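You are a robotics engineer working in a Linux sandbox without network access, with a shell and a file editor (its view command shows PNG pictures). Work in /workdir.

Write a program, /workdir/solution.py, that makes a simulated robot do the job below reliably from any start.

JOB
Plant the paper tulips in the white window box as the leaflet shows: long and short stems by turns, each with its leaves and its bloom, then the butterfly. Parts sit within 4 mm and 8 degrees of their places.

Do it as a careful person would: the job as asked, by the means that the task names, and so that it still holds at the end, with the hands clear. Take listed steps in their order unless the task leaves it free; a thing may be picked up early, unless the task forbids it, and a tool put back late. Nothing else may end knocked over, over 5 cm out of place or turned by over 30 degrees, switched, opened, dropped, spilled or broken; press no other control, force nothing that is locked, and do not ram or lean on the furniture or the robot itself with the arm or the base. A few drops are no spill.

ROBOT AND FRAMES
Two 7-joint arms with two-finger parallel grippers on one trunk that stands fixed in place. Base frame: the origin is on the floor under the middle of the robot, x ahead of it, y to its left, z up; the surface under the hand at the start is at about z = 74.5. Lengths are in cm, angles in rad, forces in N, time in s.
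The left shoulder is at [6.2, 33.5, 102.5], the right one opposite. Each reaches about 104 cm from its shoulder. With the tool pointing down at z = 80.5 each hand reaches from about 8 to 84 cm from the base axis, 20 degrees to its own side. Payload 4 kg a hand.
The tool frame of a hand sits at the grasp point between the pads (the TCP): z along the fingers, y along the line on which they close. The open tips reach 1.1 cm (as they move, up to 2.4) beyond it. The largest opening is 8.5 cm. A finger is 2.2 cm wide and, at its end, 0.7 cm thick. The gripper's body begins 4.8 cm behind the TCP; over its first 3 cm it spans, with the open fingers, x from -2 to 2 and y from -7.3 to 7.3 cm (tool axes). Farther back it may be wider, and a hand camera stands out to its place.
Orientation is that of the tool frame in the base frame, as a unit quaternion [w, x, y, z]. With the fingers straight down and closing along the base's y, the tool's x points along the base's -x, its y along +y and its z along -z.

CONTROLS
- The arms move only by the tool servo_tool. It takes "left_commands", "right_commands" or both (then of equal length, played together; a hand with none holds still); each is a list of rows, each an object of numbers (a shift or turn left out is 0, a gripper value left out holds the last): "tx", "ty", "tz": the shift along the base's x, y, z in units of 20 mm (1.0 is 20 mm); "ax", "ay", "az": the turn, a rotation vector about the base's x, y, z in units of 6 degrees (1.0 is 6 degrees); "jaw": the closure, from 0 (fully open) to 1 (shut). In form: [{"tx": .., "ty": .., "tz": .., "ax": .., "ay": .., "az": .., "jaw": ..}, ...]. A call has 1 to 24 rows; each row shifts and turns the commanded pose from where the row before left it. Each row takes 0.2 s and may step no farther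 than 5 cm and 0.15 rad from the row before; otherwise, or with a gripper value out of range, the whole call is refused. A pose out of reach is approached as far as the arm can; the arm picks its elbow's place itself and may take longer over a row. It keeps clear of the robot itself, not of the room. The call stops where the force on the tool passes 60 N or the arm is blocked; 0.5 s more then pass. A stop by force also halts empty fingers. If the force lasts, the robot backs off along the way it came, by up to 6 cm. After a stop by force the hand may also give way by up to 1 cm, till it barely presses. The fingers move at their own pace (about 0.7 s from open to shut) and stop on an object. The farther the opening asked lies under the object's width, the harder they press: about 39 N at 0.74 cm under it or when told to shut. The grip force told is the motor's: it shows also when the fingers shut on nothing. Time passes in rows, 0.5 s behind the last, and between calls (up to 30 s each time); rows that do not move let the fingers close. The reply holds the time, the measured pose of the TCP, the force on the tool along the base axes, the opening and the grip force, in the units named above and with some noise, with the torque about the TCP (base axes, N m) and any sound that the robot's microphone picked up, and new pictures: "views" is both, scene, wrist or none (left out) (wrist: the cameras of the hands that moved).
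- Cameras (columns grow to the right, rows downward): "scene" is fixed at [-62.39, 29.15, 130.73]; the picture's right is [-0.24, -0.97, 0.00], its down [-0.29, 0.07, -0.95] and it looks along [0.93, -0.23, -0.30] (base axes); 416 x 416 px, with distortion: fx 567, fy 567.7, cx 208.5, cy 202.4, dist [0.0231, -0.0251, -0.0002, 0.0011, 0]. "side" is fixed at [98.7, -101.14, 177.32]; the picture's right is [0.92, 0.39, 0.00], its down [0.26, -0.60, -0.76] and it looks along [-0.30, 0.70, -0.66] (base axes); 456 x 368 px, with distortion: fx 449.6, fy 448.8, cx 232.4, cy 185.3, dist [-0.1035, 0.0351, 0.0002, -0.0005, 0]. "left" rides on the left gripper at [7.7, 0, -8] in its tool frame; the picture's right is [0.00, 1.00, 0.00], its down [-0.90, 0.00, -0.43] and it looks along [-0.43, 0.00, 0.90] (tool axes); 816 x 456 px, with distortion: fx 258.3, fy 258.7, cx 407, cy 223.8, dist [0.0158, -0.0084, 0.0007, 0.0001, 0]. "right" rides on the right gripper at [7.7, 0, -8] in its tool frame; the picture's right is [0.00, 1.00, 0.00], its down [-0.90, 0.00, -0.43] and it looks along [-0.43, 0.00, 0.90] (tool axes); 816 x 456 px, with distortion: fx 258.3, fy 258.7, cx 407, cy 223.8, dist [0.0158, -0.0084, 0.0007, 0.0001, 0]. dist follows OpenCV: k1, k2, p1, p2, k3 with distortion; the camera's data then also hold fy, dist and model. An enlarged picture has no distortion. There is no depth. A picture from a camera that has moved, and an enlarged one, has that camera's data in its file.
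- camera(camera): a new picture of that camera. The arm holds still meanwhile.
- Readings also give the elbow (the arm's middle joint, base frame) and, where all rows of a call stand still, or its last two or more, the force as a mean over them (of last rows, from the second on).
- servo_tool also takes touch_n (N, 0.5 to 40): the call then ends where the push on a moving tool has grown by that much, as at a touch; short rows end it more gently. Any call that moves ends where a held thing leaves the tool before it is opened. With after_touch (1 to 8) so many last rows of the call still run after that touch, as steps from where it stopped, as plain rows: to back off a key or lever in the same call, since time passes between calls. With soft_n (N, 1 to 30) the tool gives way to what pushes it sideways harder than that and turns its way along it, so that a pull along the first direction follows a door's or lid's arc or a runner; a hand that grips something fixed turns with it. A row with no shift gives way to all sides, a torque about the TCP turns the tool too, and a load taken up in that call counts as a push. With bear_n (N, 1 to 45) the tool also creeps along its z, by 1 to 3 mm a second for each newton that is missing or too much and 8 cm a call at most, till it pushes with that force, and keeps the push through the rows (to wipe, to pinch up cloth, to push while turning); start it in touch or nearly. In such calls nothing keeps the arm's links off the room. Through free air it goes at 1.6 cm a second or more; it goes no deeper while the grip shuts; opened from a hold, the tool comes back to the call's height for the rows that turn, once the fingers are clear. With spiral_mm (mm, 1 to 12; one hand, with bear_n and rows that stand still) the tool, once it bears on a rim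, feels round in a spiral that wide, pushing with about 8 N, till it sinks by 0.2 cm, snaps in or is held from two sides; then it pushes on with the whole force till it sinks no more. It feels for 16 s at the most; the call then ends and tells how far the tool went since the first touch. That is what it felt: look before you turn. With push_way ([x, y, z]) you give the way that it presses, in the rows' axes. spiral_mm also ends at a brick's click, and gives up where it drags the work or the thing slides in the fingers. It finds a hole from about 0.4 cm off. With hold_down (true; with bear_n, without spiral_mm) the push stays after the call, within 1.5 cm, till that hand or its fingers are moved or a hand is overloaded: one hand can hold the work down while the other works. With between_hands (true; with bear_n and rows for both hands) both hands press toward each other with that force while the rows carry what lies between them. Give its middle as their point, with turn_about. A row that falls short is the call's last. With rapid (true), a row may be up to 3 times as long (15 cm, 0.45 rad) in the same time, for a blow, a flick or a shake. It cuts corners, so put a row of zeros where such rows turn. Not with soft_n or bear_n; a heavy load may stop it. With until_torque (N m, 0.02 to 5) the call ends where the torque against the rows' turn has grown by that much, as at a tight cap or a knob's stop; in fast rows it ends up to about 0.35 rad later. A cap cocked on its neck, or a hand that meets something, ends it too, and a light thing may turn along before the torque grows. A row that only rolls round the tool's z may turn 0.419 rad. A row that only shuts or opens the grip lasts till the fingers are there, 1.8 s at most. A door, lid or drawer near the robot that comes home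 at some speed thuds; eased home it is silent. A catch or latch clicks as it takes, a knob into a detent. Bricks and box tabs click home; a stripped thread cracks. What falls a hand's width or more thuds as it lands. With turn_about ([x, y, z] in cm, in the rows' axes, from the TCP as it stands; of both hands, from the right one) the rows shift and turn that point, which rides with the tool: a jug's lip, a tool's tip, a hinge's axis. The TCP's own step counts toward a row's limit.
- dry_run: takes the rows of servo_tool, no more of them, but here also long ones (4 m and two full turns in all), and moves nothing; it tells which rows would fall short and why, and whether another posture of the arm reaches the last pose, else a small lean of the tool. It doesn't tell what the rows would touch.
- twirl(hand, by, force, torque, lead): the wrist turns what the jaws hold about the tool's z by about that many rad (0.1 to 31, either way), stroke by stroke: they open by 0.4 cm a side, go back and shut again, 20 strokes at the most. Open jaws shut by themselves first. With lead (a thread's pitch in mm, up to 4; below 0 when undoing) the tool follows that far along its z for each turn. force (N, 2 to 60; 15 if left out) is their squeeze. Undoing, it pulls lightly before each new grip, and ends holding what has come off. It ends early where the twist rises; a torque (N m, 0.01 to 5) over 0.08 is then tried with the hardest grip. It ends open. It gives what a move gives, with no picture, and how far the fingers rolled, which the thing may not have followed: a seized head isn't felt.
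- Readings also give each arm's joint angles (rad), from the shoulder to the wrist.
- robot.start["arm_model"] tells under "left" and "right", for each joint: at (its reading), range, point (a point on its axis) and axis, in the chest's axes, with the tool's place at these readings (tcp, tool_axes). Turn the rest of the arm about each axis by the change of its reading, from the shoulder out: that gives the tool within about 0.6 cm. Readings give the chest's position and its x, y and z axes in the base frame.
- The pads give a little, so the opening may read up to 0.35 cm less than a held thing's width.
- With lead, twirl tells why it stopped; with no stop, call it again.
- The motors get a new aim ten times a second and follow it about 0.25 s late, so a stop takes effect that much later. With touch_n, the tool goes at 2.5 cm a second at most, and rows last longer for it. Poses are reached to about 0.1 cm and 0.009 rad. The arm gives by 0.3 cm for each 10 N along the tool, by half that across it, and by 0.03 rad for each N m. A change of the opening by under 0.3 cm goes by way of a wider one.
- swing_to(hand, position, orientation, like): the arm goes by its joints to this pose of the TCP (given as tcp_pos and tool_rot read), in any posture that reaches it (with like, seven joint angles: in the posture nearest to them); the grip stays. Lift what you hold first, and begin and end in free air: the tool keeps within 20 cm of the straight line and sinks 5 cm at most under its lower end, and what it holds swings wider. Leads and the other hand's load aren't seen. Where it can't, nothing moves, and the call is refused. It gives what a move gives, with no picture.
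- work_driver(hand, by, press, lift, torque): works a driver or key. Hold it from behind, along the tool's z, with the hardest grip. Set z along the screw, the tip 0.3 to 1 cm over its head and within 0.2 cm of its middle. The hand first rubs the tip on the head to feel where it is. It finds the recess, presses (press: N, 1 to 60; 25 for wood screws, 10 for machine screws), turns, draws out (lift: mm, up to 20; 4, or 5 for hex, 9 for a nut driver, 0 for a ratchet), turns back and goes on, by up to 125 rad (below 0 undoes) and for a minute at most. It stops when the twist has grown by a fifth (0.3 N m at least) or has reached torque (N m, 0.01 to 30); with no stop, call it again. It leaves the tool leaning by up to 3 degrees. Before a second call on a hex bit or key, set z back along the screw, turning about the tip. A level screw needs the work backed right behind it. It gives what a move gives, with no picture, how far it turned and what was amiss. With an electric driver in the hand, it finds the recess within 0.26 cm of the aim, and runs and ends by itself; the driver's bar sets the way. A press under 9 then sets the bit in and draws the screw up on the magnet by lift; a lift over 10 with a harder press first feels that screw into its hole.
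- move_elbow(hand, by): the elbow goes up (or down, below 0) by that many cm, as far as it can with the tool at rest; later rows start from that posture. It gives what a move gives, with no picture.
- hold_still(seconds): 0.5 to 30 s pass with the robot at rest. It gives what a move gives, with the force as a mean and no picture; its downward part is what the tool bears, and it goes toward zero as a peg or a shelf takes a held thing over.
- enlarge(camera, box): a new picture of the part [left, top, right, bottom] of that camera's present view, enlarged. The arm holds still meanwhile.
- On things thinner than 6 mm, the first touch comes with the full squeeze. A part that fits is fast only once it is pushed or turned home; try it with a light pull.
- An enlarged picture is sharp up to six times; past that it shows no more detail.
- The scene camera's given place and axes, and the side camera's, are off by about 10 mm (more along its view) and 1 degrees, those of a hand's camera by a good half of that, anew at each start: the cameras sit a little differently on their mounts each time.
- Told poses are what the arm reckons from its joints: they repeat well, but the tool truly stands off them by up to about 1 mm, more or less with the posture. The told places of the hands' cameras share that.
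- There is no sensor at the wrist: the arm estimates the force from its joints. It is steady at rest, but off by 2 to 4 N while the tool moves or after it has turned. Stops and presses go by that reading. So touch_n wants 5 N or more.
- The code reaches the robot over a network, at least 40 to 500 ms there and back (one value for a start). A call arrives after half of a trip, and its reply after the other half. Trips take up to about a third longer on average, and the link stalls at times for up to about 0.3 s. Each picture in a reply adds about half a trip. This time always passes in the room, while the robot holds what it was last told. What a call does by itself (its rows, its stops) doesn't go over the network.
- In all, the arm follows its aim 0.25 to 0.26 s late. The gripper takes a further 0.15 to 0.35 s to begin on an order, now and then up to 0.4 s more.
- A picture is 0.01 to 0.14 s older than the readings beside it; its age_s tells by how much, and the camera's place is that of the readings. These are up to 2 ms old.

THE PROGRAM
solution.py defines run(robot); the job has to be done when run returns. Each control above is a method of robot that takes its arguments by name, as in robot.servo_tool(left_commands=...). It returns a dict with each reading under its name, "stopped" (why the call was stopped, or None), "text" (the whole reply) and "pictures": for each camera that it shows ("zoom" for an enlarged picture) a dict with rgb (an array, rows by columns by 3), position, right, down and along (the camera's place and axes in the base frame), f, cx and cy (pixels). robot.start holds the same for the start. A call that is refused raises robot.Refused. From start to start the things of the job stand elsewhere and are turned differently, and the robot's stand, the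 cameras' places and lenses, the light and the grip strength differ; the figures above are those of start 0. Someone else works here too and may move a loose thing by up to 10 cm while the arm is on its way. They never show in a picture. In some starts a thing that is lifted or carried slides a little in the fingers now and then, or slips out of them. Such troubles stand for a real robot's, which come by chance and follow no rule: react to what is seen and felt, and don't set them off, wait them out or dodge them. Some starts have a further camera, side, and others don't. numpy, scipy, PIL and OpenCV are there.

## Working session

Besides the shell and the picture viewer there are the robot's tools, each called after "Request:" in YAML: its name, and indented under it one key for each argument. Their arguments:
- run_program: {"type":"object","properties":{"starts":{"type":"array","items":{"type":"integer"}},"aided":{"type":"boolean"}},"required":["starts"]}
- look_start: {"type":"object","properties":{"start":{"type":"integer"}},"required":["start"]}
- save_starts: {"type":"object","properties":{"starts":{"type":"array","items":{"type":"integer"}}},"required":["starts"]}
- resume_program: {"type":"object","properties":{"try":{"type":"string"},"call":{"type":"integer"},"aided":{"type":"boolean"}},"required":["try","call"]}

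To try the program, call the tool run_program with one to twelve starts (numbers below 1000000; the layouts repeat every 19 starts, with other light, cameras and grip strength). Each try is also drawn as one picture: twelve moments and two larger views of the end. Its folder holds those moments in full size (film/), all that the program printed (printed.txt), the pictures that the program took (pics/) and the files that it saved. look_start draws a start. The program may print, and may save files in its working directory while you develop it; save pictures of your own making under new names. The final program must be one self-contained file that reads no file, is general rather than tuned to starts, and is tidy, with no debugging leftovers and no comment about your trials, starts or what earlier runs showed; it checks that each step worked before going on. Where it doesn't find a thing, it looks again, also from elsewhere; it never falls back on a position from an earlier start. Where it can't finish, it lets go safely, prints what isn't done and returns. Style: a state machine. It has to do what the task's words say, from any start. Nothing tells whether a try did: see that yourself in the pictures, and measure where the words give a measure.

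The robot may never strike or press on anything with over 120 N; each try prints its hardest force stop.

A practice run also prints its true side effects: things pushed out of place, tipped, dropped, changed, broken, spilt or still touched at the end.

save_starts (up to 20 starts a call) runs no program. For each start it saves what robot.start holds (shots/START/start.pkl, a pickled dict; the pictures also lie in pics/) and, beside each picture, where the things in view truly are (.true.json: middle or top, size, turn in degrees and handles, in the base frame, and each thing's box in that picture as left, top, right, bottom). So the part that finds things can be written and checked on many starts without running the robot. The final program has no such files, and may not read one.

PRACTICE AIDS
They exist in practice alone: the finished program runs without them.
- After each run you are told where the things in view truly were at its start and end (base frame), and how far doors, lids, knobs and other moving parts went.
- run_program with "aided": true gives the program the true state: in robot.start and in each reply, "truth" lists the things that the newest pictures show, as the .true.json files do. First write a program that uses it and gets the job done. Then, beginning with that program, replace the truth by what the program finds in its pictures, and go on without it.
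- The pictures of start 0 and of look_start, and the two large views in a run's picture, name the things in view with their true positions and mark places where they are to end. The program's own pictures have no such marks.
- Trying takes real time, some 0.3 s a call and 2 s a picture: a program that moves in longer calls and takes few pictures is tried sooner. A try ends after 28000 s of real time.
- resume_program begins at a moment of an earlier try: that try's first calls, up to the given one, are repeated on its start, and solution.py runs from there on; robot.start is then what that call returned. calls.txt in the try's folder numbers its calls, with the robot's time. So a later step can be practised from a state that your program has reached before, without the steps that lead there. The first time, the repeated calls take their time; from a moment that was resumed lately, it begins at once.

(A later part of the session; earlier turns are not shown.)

```bash
cd /workdir; cat src/j_job.py
```

```text
# ---------------------------------------------------------------------------------------------
# The job

STATE_LIMIT, TRIES_A_TASK, HUNTS_IN_A_ROW = 700, 18, 3
PARKING = {"right": (24, -52, 114), "left": (24, 52, 114)}
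OVERVIEWS = [((40, -14, 114), 15, 25), ((58, -16, 114), 15, 30), ((44, -6, 114), 0, 0),
             ((44, -20, 114), -20, 30), ((44, 0, 114), 45, 30), ((34, -8, 112), 10, 10)]
PROBES = [[np.zeros(3), *(carry(spin, radius * X) for spin in turns_about_z(count))]
          for radius, count in ((0, 0), (0.25, 6), (0.45, 8))]


class Job:
    """The state machine. Each state is a method that returns the next one."""

    def __init__(self, robot):
        self.scene = Scene()
        self.arms = [Arm(robot, "right"), Arm(robot, "left")]
        self.tries = Counter()
        self.views, self.hunts, self.surveys = [], 0, 0
        self.reviewed, self.cleared, self.foreseen = set(), set(), set()
        self.route = self.picks = self.pick = None
        self.failed = []
        self.hold = self.station = self.spot = self.mouth = None
        self.misses = self.mishaps = 0

    def run(self):
        state = self.clear_hands
        for count in range(STATE_LIMIT + 20):
            if count >= STATE_LIMIT and self.hold is None:
                state = self.finish
            try:
                state = state()
            except Setback as setback:
                print(f"{state.__name__}: {setback}")
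                state = self.recover
            if state is None:
                return

    @property
    def part(self):
        return self.route.part

    # Finding things

    def clear_hands(self):
        for arm in self.arms:
            arm.glide([moved(arm.tool, (PARKING[arm.side][2] - arm.tool[2, 3]) * Z)], opening=2.0)
        left = self.arms[1]
        left.parked = left.glide([pose(PARKING["left"], left.tool[:3, :3])])
        return self.find_box

    def find_box(self):
        self.scene.kit = None
        self.surveys += 1
        for overview in OVERVIEWS[self.surveys - 1:]:
            try:
                self.arm.travel(hand_pose(*overview), self.scene.obstacles())
            except NoWay:
                continue
            self.views = [self.arm.photograph()]
            self.scene.kit = find_kit(self.views[0])
            if self.scene.kit is not None:
                return self.survey
        print("the window box is not in sight")
        return self.finish

    def survey(self):
        scene = self.scene
        self.views = tour(self.arm, scene, table_points(scene), 6, self.views)
        self.views += tour(self.arm, scene, carry(scene.kit, HOLES), 6)
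        scene.kit = calibrate(self.arm, self.views, scene.kit, HOLES, kit_is_known=False)
        reconsider(scene, self.views)
        return self.choose

    def inspect(self):
        """Looks afresh at the doubted parts and round them."""
        around = [carry(spin, 7 * X) for spin in turns_about_z(6)]
        doubted = [part for part in self.scene.located() if part.doubted]
        points = np.vstack([np.vstack([Shape.thin_out(part.points, 1.8), part.middle + around]) for part in doubted])
        self.views, self.hunts = tour(self.arm, self.scene, points, 3), 0
        reconsider(self.scene, self.views)
        return self.choose

    def hunt(self):
        """Looks for the missing parts all over the table."""
        self.hunts += 1
        self.views = tour(self.arm, self.scene, table_points(self.scene), 4, self.views[-10:])
        reconsider(self.scene, self.views)
        return self.choose

    # Deciding

    def choose(self):
        scene = self.scene
        if any(part.doubted for part in scene.located()):
            return self.inspect
        if scene.missing() and self.hunts < HUNTS_IN_A_ROW:
            return self.hunt
        for task in TASKS:
            if not task.doer(scene) and (not task.stem or task.stem.doer(scene)) and self.tries[task] < TRIES_A_TASK:
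                self.tries[task] += 1
                return self.plan(task)
        return self.finish

    def plan(self, task):
        scene, goal = self.scene, self.scene.kit @ task.place
        spare = [part for part in scene.located(but=[other.doer(scene) for other in TASKS]) if part.name == task.name]
        askew = [part for part in spare if length((part.place - goal)[:2, 3]) < 1.5]
        for part in set(askew) - self.reviewed:
            self.reviewed.add(part)
            part.doubted = True
            return self.inspect
        routes = [Route(scene, self.arms, part, goal) for part in askew or spare]
        self.route, self.picks = self.best_of(routes, roundabout=False)
        if not self.picks or self.picks[0].cost > 6:
            self.route, self.picks = self.best_of(routes, roundabout=True)
        in_the_way = routes and self.in_the_way((self.route or routes[0]).part, goal, bool(self.picks))
        if in_the_way:
            self.cleared.add(in_the_way)
            route, picks = self.best_of([Route(scene, self.arms, in_the_way)], roundabout=True)
            if picks:
                self.route, self.picks = route, picks
        if not self.picks:
            self.tries[task] = TRIES_A_TASK
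            raise Setback(f"no way to fetch a {task.name}")
        return self.take_arm

    def best_of(self, routes, roundabout):
        best = None, []
        for route in routes:
            picks = route.picks(roundabout, self.failed)
            if picks and (not best[1] or picks[0].cost < best[1][0].cost):
                best = route, picks
            if roundabout and picks and picks[0].cost < 15:
                break
        return best

    def in_the_way(self, part, goal, can_be_picked):
        """A part that has to be moved before this one is planted, or None."""
        scene = self.scene
        above = part_above(scene, part, part.place, part.points[:, 2].min() + 1) or part_above(scene, part, goal, 0)
        if above:
            return above
        loose = [other for other in scene.located(but=[part, *(task.doer(scene) for task in TASKS)]) if other.shape not in STEMS]
        if not can_be_picked:
            near = [other for other in loose if length(other.middle - part.middle) < 10 and other not in self.cleared]
            return min(near, key=lambda other: length(other.middle - part.middle), default=None)
        for other in loose:
            if other not in self.foreseen:
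                self.foreseen.add(other)
                if self.will_be_walled_in(other):
                    return other
        return None

    def will_be_walled_in(self, part):
        """Whether the parts that are planted before this one will leave the hand no good grip on it."""
        scene = self.scene
        last = max(number for number, task in enumerate(TASKS) if task.name == part.name)
        planted = [carry(scene.kit @ task.place, task.shape.points) for task in TASKS[:last]]
        costs = []
        for more in (planted, ()):
            obstacles = scene.obstacles(but=scene.parts, more=more)
            station = Station.of(part, scene, obstacles)
            grips = grips_for(part.shape)
            cost = access(self.arms, part.shape, [station], grips, obstacles)[1][:, 0].min(-1)
            costs.append((cost + [[grip.cost + arm.reluctance for grip in grips] for arm in self.arms]).min())
        return costs[0] > costs[1] + 4

    # Fetching a part

    def take_arm(self):
        """Parks the other arm, and calibrates this one's camera when it is first used."""
        wanted = self.picks[0].arm
        if wanted is not self.arm:
            self.park(self.arm)
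            self.arm = wanted
        if not wanted.calibrated:
            holes, views = free_holes(self.scene), []
            for count in (5, 3, 3):
                views = tour(wanted, self.scene, carry(self.scene.kit, holes), count, views)
                try:
                    calibrate(wanted, views, self.scene.kit, holes, kit_is_known=True)
                    align_camera(wanted, views, self.scene)
                    return self.approach
                except Setback as setback:
                    print(f"{wanted.side} camera: {setback}")
            self.park(wanted)
            self.arms.remove(wanted)
            return self.choose
        return self.approach

    def park(self, arm):
        if not arm.parked:
            for heading in (0, 90, -90, 180):
                try:
                    arm.travel(hand_pose(PARKING[arm.side], heading, 0), self.scene.obstacles())
                except NoWay:
                    continue
                arm.parked = True
                return
            raise NoWay(f"no way to park the {arm.side} arm")

    def approach(self):
        """Brings the open fingers before the part."""
        arm = self.arm
        for self.pick in (pick for pick in self.picks if pick.arm is arm and pick.cost < self.picks[0].cost + 4):
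            tool, way_out = self.pick.tool, self.pick.station.way_out(self.pick.tool)
            try:
                arm.travel(backed(tool, STAND_OFF), self.scene.obstacles(), self.pick.grip.opening, then=[tool, *way_out])
                return self.verify
            except NoWay:
                self.failed.append(self.pick)
        raise NoWay(f"no way to the {self.part.name}")

    def verify(self):
        """Checks that the part and its neighbours are still in their places, and trims the pick."""
        part, scene, planned = self.part, self.scene, self.part.place
        view = look(self.arm, scene)
        if part.sights and not part.doubted:
            part.place = part.shape.most_like(refit(part, planned, part.sights, scene), planned)
            tally = Sight(view, part, part.place, scene).tally(part.place, 0.1 + part.leeway)
            if tally.shown > 0.2 and not tally.confirms:
                part.doubt(view)
        if any(other.doubted for other in scene.located()) or part.shape.distance(planned, part.place) > 0.7:
            return self.choose
        if part.shape not in STEMS or part.place[2, 2] > 0.95:
            self.pick.tool = part.place @ inverse(planned) @ self.pick.tool
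        return self.grasp

    def grasp(self):
        arm, part, tool, grip = self.arm, self.part, self.pick.tool, self.pick.grip
        self.failed.append(self.pick)
        arm.glide([backed(tool, STAND_OFF - 1)], pace=1.0)
        arm.settle(backed(tool, STAND_OFF - 1), np.zeros(3), 0.12)
        part.doubted = True
        if not arm.glide([tool], pace=0.5, touch_n=10):
            raise Setback(f"the fingers met something before the {part.name}")
        arm.settle(tool, np.zeros(3), 0.12)
        arm.set_fingers(grip.width - 0.7)
        if not self.grips_something() or arm.width > grip.width + 0.6:
            raise Setback(f"the fingers did not close on the {part.name}")
        part.place = arm.tool @ grip.lining_up @ inverse(arm.tool) @ part.place
        if part.shape not in RODS and part.place[2, 2] > 0.99:
            part.place = fit_gripped(arm.photograph(part.points), part, self.scene)
        self.hold, self.misses, self.mishaps = inverse(arm.tool) @ part.place, 0, 0
        part.doubted, part.sights, part.alarms = False, [], []
        self.reviewed.discard(part)
        return self.lift

    def lift(self):
        if not self.arm.glide(self.pick.station.way_out(self.arm.tool), pace=0.5, touch_n=25):
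            raise Setback(f"the {self.part.name} did not come up freely")
        self.see_hold(close=False)
        return self.bring

    def grips_something(self):
        return self.arm.width > self.arm.opening + 0.12

    def see_hold(self, close):
        """Measures how the part sits in the fingers. Returns the view."""
        arm, part = self.arm, self.part
        arm.play([{"tx": 0.0}])
        part.place = arm.tool @ self.hold
        if not self.grips_something():
            raise Setback(f"the {part.name} has slipped out")
        for enlarged in ([True, False] if close else [False]):
            view = arm.photograph([*part.points, *self.points_to_aim_by()]) if enlarged else look(arm, self.scene, part)
            place = fit_held(view, part, self.scene)
            if place is not None:
                if close or part.shape.distance(place, part.place) > 1.2:
                    part.place, self.hold = place, inverse(arm.tool) @ place
                return view
        raise Setback(f"the {part.name} does not show in the fingers")

    def points_to_aim_by(self):
        mouth = self.scene.mouth(self.part, self.spot)
        return [] if mouth is None else mouth + 0.8 * SIGNS * (1, 1, 0)

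    # Putting it in its place

    def bring(self):
        """Carries the part to above its goal, else to a way station, else back to where it was."""
        arm, part, origin = self.arm, self.part, self.pick.station
        grip = replace(self.pick.grip, hold=inverse(self.hold), for_planting=self.pick.grip.for_planting and self.misses < len(PROBES))
        load = carry(self.hold, part.shape.points)
        for station, tool in chain(self.route.drops(arm, grip), [(origin, origin.place @ grip.hold)]):
            self.station, self.spot = station, tool @ self.hold
            try:
                arm.travel(self.hover(), self.route.obstacles, load=load, then=[tool, backed(tool, STAND_OFF)])
            except NoWay:
                continue
            if station is not origin and self.pick in self.failed:
                self.failed.remove(self.pick)
            self.misses = 0
            return self.aim
        return self.put_down

    def hover(self):
        """The tool pose that holds the part above its spot; a rod so high that its hole shows."""
        in_hole = self.part.shape in RODS and self.scene.mouth(self.part, self.spot) is not None
        return moved(self.spot, self.station.lift + (2.0 if in_hole else 0.3) * Z) @ inverse(self.hold)

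    def aim(self):
        """Looks closely at the part above its spot, and sets it straight."""
        arm, part, scene = self.arm, self.part, self.scene
        for _ in range(3):
            expected = self.hold
            view = self.see_hold(close=True)
            if part.shape.distance(self.hold, expected) < 1.0:
                break
            tool = self.spot @ inverse(self.hold)
            if self.route.obstacles.hand_gap(np.array([tool, self.hover()]), self.pick.grip.opening).min() < 0.15:
                return self.bring
            arm.travel(self.hover(), self.route.obstacles, load=carry(self.hold, part.shape.points))
        self.mouth = scene.mouth(part, self.spot)
        if self.mouth is not None and part.shape in RODS:
            pixel = hole_pixel(view, self.mouth, 0.35)
            if pixel is not None:
                self.mouth = view.on_level(pixel[None], self.mouth[2])[0]
        return self.set_down if self.mouth is None else self.insert

    def insert(self):
        """Feels the part into its hole or onto its stem, and pushes it home."""
        arm, part = self.arm, self.part
        home, foot = self.spot @ inverse(self.hold), self.hold[:3, 3]
        entry = moved(home, self.mouth - self.spot[:3, 3])
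        for probe in PROBES[self.misses]:
            above = moved(entry, probe + 0.8 * Z)
            arm.glide([above], pace=0.5, touch_n=10)
            arm.settle(above, foot)
            if arm.sink(entry[2, 3] - 1.3, 0.15, 6):
                break
            arm.glide([moved(arm.tool, (above[2, 3] - arm.tool[2, 3]) * Z)], pace=0.5)
        else:
            return self.try_again
        return self.push_home

    def push_home(self):
        """Takes the part down to its place. One that jams is held more lightly, so that it can right itself."""
        arm, part, home = self.arm, self.part, self.spot @ inverse(self.hold)
        entered = arm.tool[2, 3]
        if part.shape not in RODS:
            arm.glide([moved(home, 0.6 * Z)], pace=0.5, touch_n=10)
        for touch in (6, 12, 12):
            arm.sink(home[2, 3] + 0.5, 0.3, touch)
            arm.sink(home[2, 3] - (0.05 if part.shape is LEAF else 0.8), 0.15, touch)
            if arm.tool[2, 3] < home[2, 3] + 0.3:
                return self.release
            if part.shape is LEAF and touch > 6 and arm.opening < arm.width - 0.4:
                arm.set_fingers(arm.width - 0.1)
        threaded = part.shape is LEAF or part.shape in RODS and arm.tool[2, 3] < entered - 0.6
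        return self.release if threaded else self.try_again

    def try_again(self):
        arm = self.arm
        print(f"the {self.part.name} did not go home")
        self.misses += 1
        if not arm.glide([moved(arm.tool, (self.hover()[2, 3] - arm.tool[2, 3]) * Z)], pace=0.5, touch_n=25):
            raise Setback(f"the {self.part.name} did not come up freely")
        return self.aim if self.misses < len(PROBES) else self.bring

    def set_down(self):
        tool = self.spot @ inverse(self.hold)
        self.arm.glide([moved(tool, 0.7 * Z)], pace=0.5, touch_n=8)
        self.arm.sink(tool[2, 3] - 0.1, 0.15, 6)
        return self.release

    def put_down(self):
        """Lowers the part where the hand is, until it touches."""
        self.arm.sink(self.scene.kit[2, 3] - 3, 0.4, 6)
        self.station = Station(self.arm.tool @ self.hold, np.zeros(3))
        return self.release

    def release(self):
        """Lets go, draws back, and checks where the part is."""
        arm, part, scene = self.arm, self.part, self.scene
        part.place, self.hold = self.station.settling @ arm.tool @ self.hold, None
        arm.set_fingers(self.pick.grip.opening)
        part.doubted = True
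        if not arm.glide([backed(arm.tool, STAND_OFF)], pace=0.5, touch_n=12):
            raise Setback(f"the fingers did not come away from the {part.name}")
        part.doubted, part.sights = False, []
        look(arm, scene)
        if part.sights and part.place[2, 2] > 0.97:
            part.place = refit(part, part.place, part.sights, scene)
        else:
            part.doubted = True
        return self.choose

    # Setbacks, and the end

    def recover(self):
        arm = self.arm
        if not self.arms[0].calibrated:
            return self.find_box
        if self.hold is not None:
            arm.play([{"tx": 0.0}] * 3)
            self.part.place = arm.tool @ self.hold
            self.mishaps += 1
            if self.grips_something():
                return self.bring if self.mishaps < 3 else self.put_down
            self.hold, self.part.doubted = None, True
        if self.pick is not None and arm.width < self.pick.grip.opening - 0.4:
            arm.set_fingers(self.pick.grip.opening)
        if self.scene.obstacles().hand_gap(arm.tool[None], arm.width)[0] < 1.5:
            arm.withdraw(-STAND_OFF * arm.tool[:3, 2], self.scene.obstacles(but=self.scene.parts))
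        return self.choose

    def finish(self):
        if self.scene.kit is not None:
            try:
                self.park(self.arm)
            except Setback as setback:
                print(setback)
        undone = [f"{task.name} at hole {task.hole + 1}" for task in TASKS if self.scene.kit is None or not task.doer(self.scene)]
        print("Not done: " + ", ".join(undone) if undone else "The window box is planted.")


def run(robot):
    Job(robot).run()
```

```bash
cd /workdir; cat src/g_fit.py src/i_watch.py
```

```text
# ---------------------------------------------------------------------------------------------
# Fitting a part's shape to pictures


def outline(view, shape, place):
    """Points on the shape's outline in a view, their outward normals, and the piece of each."""
    scale = view.focal / view.project(carry(place, shape.middle))[1]
    points, normals, owners, hulls = [], [], [], []
    for index, piece in enumerate(shape.pieces):
        corners = carry(place, piece)
        order, pixels = view.hull(corners)
        sides = np.roll(pixels, -1, 0) - pixels
        outward = unit(sides[:, ::-1] * (1, -1))
        ends = np.cumsum(length(sides))
        marks = np.linspace(0, ends[-1], int(np.clip(ends[-1] / scale / 0.25, 4, 200)), endpoint=False) + 0.01
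        side = np.minimum(np.searchsorted(ends, marks), len(ends) - 1)
        left = ((ends[side] - marks) / (length(sides)[side] + 1e-9))[:, None]
        points.append(left * corners[order[side]] + (1 - left) * corners[np.roll(order, -1)[side]])
        normals.append(outward[side])
        owners.append(np.full(len(side), index))
        hulls.append((outward, (outward * pixels).sum(1)))
    points, normals, owners = map(np.concatenate, (points, normals, owners))
    beyond = view.project(points)[0] + 1.5 * normals
    free = np.all([(beyond @ outward.T - limits).max(1) > 0 for outward, limits in hulls], axis=0)
    return points[free], normals[free], owners[free]


@dataclass
class Tally:
    """How many points of an outline lie on an edge, how many do not, and what share of it shows."""
    agreeing: int
    failing: int
    shown: float

    @property
    def confirms(self):
        return self.shown > 0.2 and self.agreeing > 1.5 * self.failing

    @property
    def refutes(self):
        return self.shown > 0.3 and self.agreeing < 0.7 * self.failing


class Sight:
    """What one view can tell of one part."""

    def __init__(self, view, part, place, scene):
        self.view, self.part, self.screens = view, part, scene.screens()
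        depth = view.project(carry(place, part.shape.middle))[1]
        self.clutter = view.cover(other for other in scene.located(but=[part])
                                  if other.colour == part.colour or view.project(other.middle)[1] < depth)

    def edges(self, place, reach):
        """The outline's points that show, their normals, the offsets in cm of the edges seen beside
        them, the blur of these in cm, and the share of the outline that shows."""
        view, part = self.view, self.part
        points, normals, owners = outline(view, part.shape, place)
        pixels, depth = view.project(points)
        shown = view.shows(points, self.screens) & ~view.read(self.clutter, pixels)
        points, normals, owners, pixels, depth = (v[shown] for v in (points, normals, owners, pixels, depth))
        scale, offsets = view.focal / depth, np.full(len(points), np.inf)
        wooden = (owners == 0) & (part.shape is BUTTERFLY)
        for colour, some in (("wood", wooden), (part.colour, ~wooden)):
            if some.any():
                offsets[some] = view.edge_offsets(pixels[some], normals[some], colour, reach * scale.mean())
        return points, normals, offsets / scale, 0.25 / scale + 0.002 * depth + 0.01, shown.sum() / max(len(shown), 1)

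    def tally(self, place, slack=0.05):
        _, _, offsets, blur, shown = self.edges(place, 0.4 + slack)
        agreeing = int((np.abs(offsets) < slack + 1.5 * blur).sum())
        return Tally(agreeing, len(offsets) - agreeing, shown)

    def equations(self, place, reach, within):
        """Weighted rows that tie a small motion, in the frame within, to the edges."""
        points, normals, offsets, blur, _ = self.edges(place, reach)
        found = np.isfinite(offsets)
        points, normals, offsets, blur = (v[found] for v in (points, normals, offsets, blur))
        local = carry(inverse(self.view.camera), points)
        ways = np.c_[normals, -(normals * local[:, :2]).sum(1) / local[:, 2]] @ self.view.camera[:3, :3].T
        ways = ways @ within[:3, :3]
        weights = 0.35 / blur / (1 + (offsets / np.maximum(0.4 * reach, 2 * blur)) ** 2)
        return np.c_[ways, np.cross(carry(inverse(within), points), ways), offsets] * weights[:, None]


@dataclass
class Guess:
    """An expected place, with the spread of its shifts (cm) and turns (degrees) in some frame."""
    place: np.ndarray
    within: np.ndarray
    spread: tuple = (2, 2, 2, 40, 40, 40)


def fit_place(sights, guess, reaches, start=None):
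    """The place at which a part's outline best lies on the edges in all the views."""
    place = guess.place if start is None else start
    stiffness = 1 / np.r_[guess.spread[:3], np.radians(guess.spread[3:])]
    for reach in reaches:
        within = place @ inverse(guess.place) @ guess.within
        change = inverse(guess.within) @ within
        stray = np.r_[change[:3, 3], rotation_between(np.eye(4), change)]
        rows = np.vstack([np.c_[np.diag(stiffness), -stray * stiffness], np.diag([2, 2, 2, 6, 6, 6, 0])[:6],
                          *(sight.equations(place, reach, within) for sight in sights)])
        step = np.linalg.lstsq(rows[:, :6], rows[:, 6], rcond=None)[0]
        place = within @ twisted(np.eye(4), step, np.zeros(3)) @ inverse(within) @ place
    return place


def resting_guess(part, place, scene):
    """What to expect of a part near this place: that it is in a hole, on a stem, upright on a table, or none of these."""
    if part.shape in STEMS and place[2, 2] < 0:
        place = place @ part.shape.symmetries[-1]
    upright = frame(place[:3, 3], scene.kit[:3, 1] if part.shape in STEMS else place[:3, 1], Z)
    height = place[2, 3] - scene.kit[2, 3]
    holes = carry(scene.kit, np.vstack([HOLES, RACK_HOLES]))
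    nearest = length(holes[:, :2] - carry(place, part.shape.core * Z)[:2]).argmin()
    if part.shape in RODS and place[2, 2] > 0.9 and length((holes[nearest] - place[:3, 3])[:2]) < 2.2:
        foot = holes[nearest] - (HOLE_DEPTH if nearest < len(HOLES) else RACK_LEVEL) * Z
        if part.shape is BUTTERFLY and nearest >= len(HOLES):
            waist = foot + RACK_LEVEL / 2 * Z
            return Guess(pose(waist - RACK_LEVEL / 2 * place[:3, 2], place[:3, :3]), pose(waist), (0.1, 0.1, 0.15, 8, 8, 40))
        return Guess(pose(foot, upright[:3, :3]), pose(holes[nearest]), (0.1, 0.1, 0.15, 2, 2, 40))
    mouth = scene.mouth(part, place)
    if mouth is not None and height > SOIL_LEVEL - 1:
        on_stem = mouth - SOCKET_DEPTH * Z if part.shape is BLOOM else holes[nearest]
        on_stem = pose((*on_stem[:2], place[2, 3]), upright[:3, :3])
        return Guess(on_stem, on_stem, (0.08, 0.08, 1, 2, 2, 40))
    if place[2, 2] > 0.99 and abs(height) < 0.5:
        return Guess(moved(upright, -height * Z), pose(place[:3, 3]), (2, 2, 0.12, 0.4, 0.4, 40))
    if place[2, 2] > 0.99 and height < 0:
        return Guess(upright, upright, (2, 2, 2, 0.4, 0.4, 40))
    return Guess(place, pose(carry(place, part.shape.middle)))


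def refit(part, place, sights, scene):
    """The part's place by these sights, starting from a rough one."""
    for reaches in ((0.9, 0.7, 0.5, 0.4), (0.3, 0.2, 0.15, 0.15)):
        place = fit_place(sights, resting_guess(part, place, scene), reaches)
    return place


def witnesses(sights, place):
    """The sights that confirm a place, and how many more points of the outlines agree than disagree."""
    tallies = [sight.tally(place) for sight in sights]
    confirming = [sight for sight, tally in zip(sights, tallies) if tally.confirms]
    return confirming, sum(tally.agreeing - tally.failing for tally in tallies)


def spread_of(sights, point):
    """The widest angle between the lines of sight to a point, in degrees."""
    rays = unit(np.reshape([sight.view.eye - point for sight in sights], (-1, 3)))
    return np.degrees(np.arccos(np.clip((rays @ rays.T).min(initial=1), -1, 1)))


HELD_REACHES = (0.8, 0.6, 0.4, 0.3, 0.2, 0.15, 0.15)


def fit_gripped(view, part, scene):
    """The place of an upright part that has been gripped and not yet lifted."""
    sight = Sight(view, part, part.place, scene)
    place = fit_place([sight], Guess(part.place, pose(part.middle), (0.2, 0.2, 0.15, 0.5, 0.5, 4)), HELD_REACHES)
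    return place if sight.tally(place).confirms else part.place


def fit_held(view, part, scene):
    """The place of the part in the fingers; None if the view refutes it. It most likely sits as it did,
    else it has slid a little, else it has sagged and swung about the pads."""
    sight, pads = Sight(view, part, part.place, scene), backed(view.tool, -1.3)
    starts = [twisted(part.place, np.r_[-sag * Z, np.radians(swing) * pads[:3, 1]], pads[:3, 3])
              for sag, swing in product((0, 0.8, 1.8), (0, -10, 10, -25, 25, -45, 45))]
    cases = [(1, (0.1, 0.15, 0.1, 1.5, 1.5, 1.5), starts[:1]), (0.93, (0.25, 0.25, 0.25, 5, 5, 5), starts[:3]),
             (0.82, (1, 0.15, 1, 3, 20, 3), starts)]
    fits = []
    for odds, spread, some in cases:
        for start in some:
            place = fit_place([sight], Guess(part.place, pads, spread), HELD_REACHES, start)
            _, _, offsets, blur, _ = sight.edges(place, 0.3)
            fits.append((odds * (np.exp(-(offsets / (1.5 * blur)) ** 2) - 0.3).sum(), place))
    best = max(fits, key=lambda fit: fit[0])[1]
    return best if sight.tally(best).confirms else None if sight.tally(part.place, 0.2).refutes else part.place


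# ---------------------------------------------------------------------------------------------
# Searching for parts

CELL = 0.5
SEARCH_CORNER, SEARCH_CELLS = np.array([-33, -31, -4.5]), np.array([204, 132, 60])


@lru_cache(maxsize=None)
def all_turns():
    """Orientations about 20 degrees apart."""
    return np.array([turn(Z, heading) @ turn(Y, tilt) @ turn(Z, spin)
                     for tilt in range(10, 180, 20) for spin in range(0, 360, 20)
                     for heading in np.linspace(0, 360, round(18 * np.sin(np.radians(tilt))), endpoint=False)])


class ColourHull:
    """The cells of space that have a colour in two views or more, and lack it in hardly any."""

    def __init__(self, views, colour, scene):
        self.views, self.grid = views, scene.kit @ pose(SEARCH_CORNER)
        self.screens, self.solids = scene.screens(), Boxes(scene.fixtures())
        coarse = np.argwhere(np.ones(SEARCH_CELLS // 3)) * 3 + 1
        near = self.holds(self.misses(coarse, colour), 1.2).reshape(SEARCH_CELLS // 3)
        cells = np.argwhere(np.kron(ndimage.binary_dilation(near), np.ones((3, 3, 3), bool)))
        cells = cells[self.solids.gap(self.points(cells)) > -0.3]
        misses = self.misses(cells, colour)
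        self.doubt = np.ones(SEARCH_CELLS, np.float32)
        self.doubt[tuple(cells.T)] = (np.nansum(np.minimum(misses, 1), 0) + 0.3) / (np.isfinite(misses).sum(0) + 1)
        cells = cells[self.holds(misses, 0)]
        self.cells = cells[self.screens.gap(self.points(cells)) > 0.7]

    def points(self, cells):
        return carry(self.grid, CELL * cells)

    def misses(self, cells, colour):
        """How far each view has each cell outside the colour, in cm; nan where it cannot tell."""
        result = np.full((len(self.views), len(cells)), np.nan, np.float32)
        for row, view in zip(result, self.views):
            own = view.mask(colour)
            if colour == "blue":
                own = ndimage.binary_closing(own, np.ones((11, 11)))
            outside = cv2.distanceTransform((~own).astype(np.uint8), cv2.DIST_L2, 3)
            others = np.any([view.mask(name) for name in COLOURS if name not in (colour, "wood")], axis=0)
            others = ndimage.binary_dilation(others) & (outside > 0)
            for first in range(0, len(cells), 8000):
                points = self.points(cells[first:first + 8000])
                pixels, depth = view.project(points)
                known = view.shows(points, self.screens) & ~view.read(others, pixels)
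                row[first:first + 8000][known] = (view.read(outside, pixels) * depth / view.focal)[known]
        return result

    @staticmethod
    def holds(misses, slack):
        votes = (misses < 0.2 + slack).sum(0)
        return (votes >= 2) & ((misses > 0.4 + slack).sum(0) <= votes // 5)

    def take_lump(self, known):
        """The largest connected group of cells that no known part accounts for; None if there is none."""
        for part in known:
            skin = cKDTree(carry(part.place, part.shape.skin))
            self.cells = self.cells[skin.query(self.points(self.cells), distance_upper_bound=1.2)[0] > 1.2]
        filled = np.zeros(SEARCH_CELLS, bool)
        filled[tuple(self.cells.T)] = True
        labels = ndimage.label(filled, np.ones((3, 3, 3)))[0][tuple(self.cells.T)]
        largest = labels == np.bincount(labels, minlength=1).argmax()
        return self.cells[largest] if largest.sum() >= 12 else None

    def discard(self, lump):
        self.cells = self.cells[cKDTree(lump).query(self.cells)[0] > 0]

    def places(self, shape, lump, turns, count):
        """Different places for a shape in a lump, with these turns, at which it best keeps within the colour."""
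        origins, probes = lump[np.argsort(self.doubt[tuple(lump.T)], kind="stable")[:400]], shape.points
        if shape is BUTTERFLY:
            origins = np.round(lump.mean(0)).astype(int) + np.array(list(product((-1, 0, 1), (-1, 0, 1), range(-2, 3))))
            probes = probes[probes[:, 1] > 0.45]
        probes = probes[::len(probes) // 40 + 1] - shape.core
        strides = np.array(self.doubt.strides) // self.doubt.itemsize
        offsets = np.round(carry(turns, probes) / CELL).astype(int) @ strides
        cost = np.array([self.doubt.take(origin + offsets, mode="clip").mean(1) for origin in origins @ strides])
        places, cost = moved(turns, CELL * origins[cost.argmin(0)]) @ pose(-shape.core), cost.min(0)
        if shape is BUTTERFLY:
            stick = carry(places, line((0, 0, 0.5), (0, 0, 9), 1.3)).reshape(-1, 3) / CELL
            misses = np.nan_to_num(np.minimum(self.misses(stick, "wood"), 1), nan=0.3).mean(0)
            cost += 0.3 * (misses + (self.solids.gap(self.points(stick)) < 0)).reshape(len(places), -1).mean(1)
        found = []
        for place in self.grid @ places[np.argsort(cost)[:200]]:
            if len(found) < count and all(shape.distance(place, other) > 0.5 * shape.radius for other in found):
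                found.append(place)
        return found

    def starts(self, shape, lump):
        """Likely places for a shape in a lump: at rest on a table, or leaning anyhow."""
        count = 9 if shape is BUTTERFLY else 1 if shape in STEMS else 2
        resting = [self.places(shape, lump, np.array(turns_about_z(36)) @ rest, count) for rest in shape.rests]
        return sum(resting, []) + self.places(shape, lump, all_turns(), count + 1)


@dataclass
class Match:
    score: float = 0
    place: np.ndarray = None
    sights: list = field(default_factory=list)


def match_from(part, start, views, scene):
    sights = [Sight(view, part, start, scene) for view in views]
    place = refit(part, start, sights, scene)
    confirming, score = witnesses(sights, place)
    return Match(score, place, confirming)


def best_match(part, starts, points, views, scene):
    """The best fit, from these starts near some points, that views from different sides confirm."""
    def evidence(view):
        pixels, depth = view.project(points)
        return (view.read(view.mask(part.colour), pixels) & view.contains(pixels)).sum() * (view.focal / depth.mean()) ** 0.3

    plainest = sorted(views, key=evidence)[-3:]
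    sights = [Sight(view, part, starts[0], scene) for view in plainest]
    places = [fit_place(sights, resting_guess(part, start, scene), (1.2, 0.9, 0.7, 0.5, 0.3)) for start in starts]
    places.sort(key=lambda place: -witnesses(sights, place)[1])
    best = max((match_from(part, place, views, scene) for place in places[:3]), key=lambda match: match.score)
    if part.shape not in STEMS:
        spun = [match_from(part, best.place @ turn(Z, angle), views, scene) for angle in (-35, 35)]
        best = max(best, *spun, key=lambda match: match.score)
    in_the_open = Boxes(scene.fixtures()).gap(carry(best.place, part.shape.middle)) > 0
    return best if in_the_open and best.score > 40 and spread_of(best.sights, points.mean(0)) > 12 else Match()


def search(scene, views):
    """Locates those missing parts that show in two or more of the views."""
    for colour in dict.fromkeys(part.colour for part in scene.missing()):
        hull = ColourHull(views, colour, scene)
        for _ in range(16 if colour == "green" else 3):
            lump = hull.take_lump(scene.located())
            wanted = {part.name: part for part in scene.missing() if part.colour == colour}
            if lump is None or not wanted:
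                break
            matches = {part: best_match(part, hull.starts(part.shape, lump), hull.points(lump), views, scene)
                       for part in wanted.values()}
            part, match = max(matches.items(), key=lambda item: item[1].score)
            part.place, part.sights = match.place, match.sights
            if part.place is None:
                hull.discard(lump)


# ---------------------------------------------------------------------------------------------
# Watching the table

SAFE_HEIGHT = 18


def looking_at(target, distance, heading, dip):
    """The tool pose whose camera sees the target, above the fingers, from a distance, by heading and dip."""
    camera = turn(Z, heading) @ turn(Y, dip) @ frame(-distance * X, -Z, X) @ turn(X, -12)
    return moved(camera, target) @ inverse(CAMERA_MOUNT)


def sightlines(tools, opening, points, screens):
    """The ways from the camera at each tool pose to each point, and how well the point would show, up to 1."""
    cameras = tools @ CAMERA_MOUNT
    local, rays = carry(inverse(cameras), points), points - cameras[:, None, :3, 3]
    framed = (np.abs(local[..., :2]) < local[..., 2:] * (1.25, 0.72)).all(-1)
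    hand = hand_shape(round(opening, 1))
    for row, tool, camera in zip(framed, tools, cameras):
        row &= ~hand.hide(CAMERA_MOUNT[:3, 3], carry(inverse(tool), points)) & ~screens.hide(camera[:3, 3], points)
    return unit(rays), framed * np.clip((62 - length(rays)) / 32, 0, 1)


def vantages(arm, points, earlier, scene):
    """Tool poses for a view of the points, the one that adds most to the earlier views first."""
    options = product(Shape.thin_out(points, 14), (30, 38), range(0, 360, 24), (45, 60, 75, 90))
    tools = np.array([looking_at(*option) for option in options])
    strain, elbows = best_postures(arm.side, tools)
    obstacles = scene.obstacles(keep_above=SAFE_HEIGHT)
    usable = np.isfinite(strain)
    usable[usable] = obstacles.hand_gap(tools[usable], arm.width) > 2.5
    usable[usable] = obstacles.arm_gap(tools[usable], elbows[usable]) > 3
    if not usable.any():
        return []
    tools, strain = tools[usable], strain[usable]
    rays, gain = sightlines(tools, arm.width, points, scene.screens())
    for view in earlier:
        old_rays, seen = sightlines(view.tool[None], view.opening, points, scene.screens())
        gain *= (1 - seen * np.exp(-(length(rays - old_rays) / 0.45) ** 2)) * 0.55 ** seen
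        gain *= 1 - 0.4 * np.exp(-(angle_between(tools, view.tool)[:, None] / 30) ** 2)
    merit = gain.sum(1) / (gain.sum(1).max() + 1e-9) - strain / 8 - angle_between(tools, arm.tool) / 1200
    return list(tools[np.argsort(-merit)[:10]])


def look(arm, scene, held=None):
    """Takes a view. The parts that it shows in their places keep it; those that it shows gone are doubted."""
    view = arm.photograph()
    for part in scene.located(but=[held]):
        if view.contains(view.project(part.middle)[0], -40) and length(part.middle - view.eye) < 50:
            sight = Sight(view, part, part.place, scene)
            tally = sight.tally(part.place, 0.2 + part.leeway)
            if tally.confirms:
                part.keep(sight)
            elif tally.refutes:
                part.doubt(view)
    return view


def tour(arm, scene, points, count, earlier=()):
    """The earlier views, and so many more of the points from above all parts."""
    views = list(earlier)
    arm.withdraw(max(scene.kit[2, 3] + SAFE_HEIGHT + 1 - arm.lowest, 0) * Z, scene.obstacles())
    for _ in range(count):
        obstacles = scene.obstacles(keep_above=min(SAFE_HEIGHT, arm.lowest - scene.kit[2, 3] - 1.5))
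        for tool in vantages(arm, points, views, scene):
            try:
                arm.travel(tool, obstacles)
            except NoWay:
                continue
            views.append(look(arm, scene))
            break
    return views


def table_points(scene):
    """Points all over the table and its neighbour's near end, and on the rack."""
    points = [(x, y, 2) for x in range(-22, 66, 6) for y in range(-21, 28, 6)]
    points = carry(scene.kit, [*points, *RACK_HOLES + 11 * Z])
    return points[Boxes(scene.fixtures()).gap(points) > 0]


def align_camera(arm, views, scene):
    """Trims a camera's calibration until the located parts' outlines lie on their edges in the views."""
    for reach in (0.8, 0.5, 0.3, 0.3, 0.2, 0.2):
        rows = np.vstack([np.diag([3, 3, 3, 100, 100, 100, 0])[:6]] + [
            Sight(view, part, part.place, scene).equations(part.place, reach, view.camera)
            for view in views for part in scene.located() if view.contains(view.project(part.middle)[0])])
        step = np.linalg.lstsq(rows[:, :6], rows[:, 6], rcond=None)[0]
        arm.camera_error = arm.camera_error @ inverse(twisted(np.eye(4), step, np.zeros(3)))


def free_holes(scene):
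    """The holes with no part in or on them."""
    holes = np.vstack([HOLES, RACK_HOLES])
    return holes[scene.obstacles().tree.query(carry(scene.kit, holes + 1.5 * Z))[0] > 1.2]


def reconsider(scene, views):
    """Settles the doubted parts by these views: where they were, or missing. Then looks for the missing ones."""
    for part in [part for part in scene.located() if part.doubted]:
        sights = [Sight(view, part, part.place, scene) for view in views]
        place = refit(part, part.place, sights, scene)
        confirming, score = witnesses(sights, place)
        hidden = scene.mouth(part, part.place) is not None and not any(s.tally(part.place, 0.2).refutes for s in sights)
        if score > 0 and (spread_of(confirming, part.middle) > 12 or confirming and hidden):
            part.alarms = part.alarms if part.shape.distance(place, part.place) < 0.4 else []
            part.place, part.sights = place, confirming
        elif not hidden:
            part.place, part.sights, part.alarms = None, [], []
        part.doubted = False
    missing = scene.missing()
    search(scene, views)
    for part in missing:
        if part.place is not None:
            sights, part.sights = [Sight(sight.view, part, part.place, scene) for sight in part.sights], []
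            part.place = refit(part, part.place, sights, scene)
            for sight in sights:
                part.keep(sight)
```

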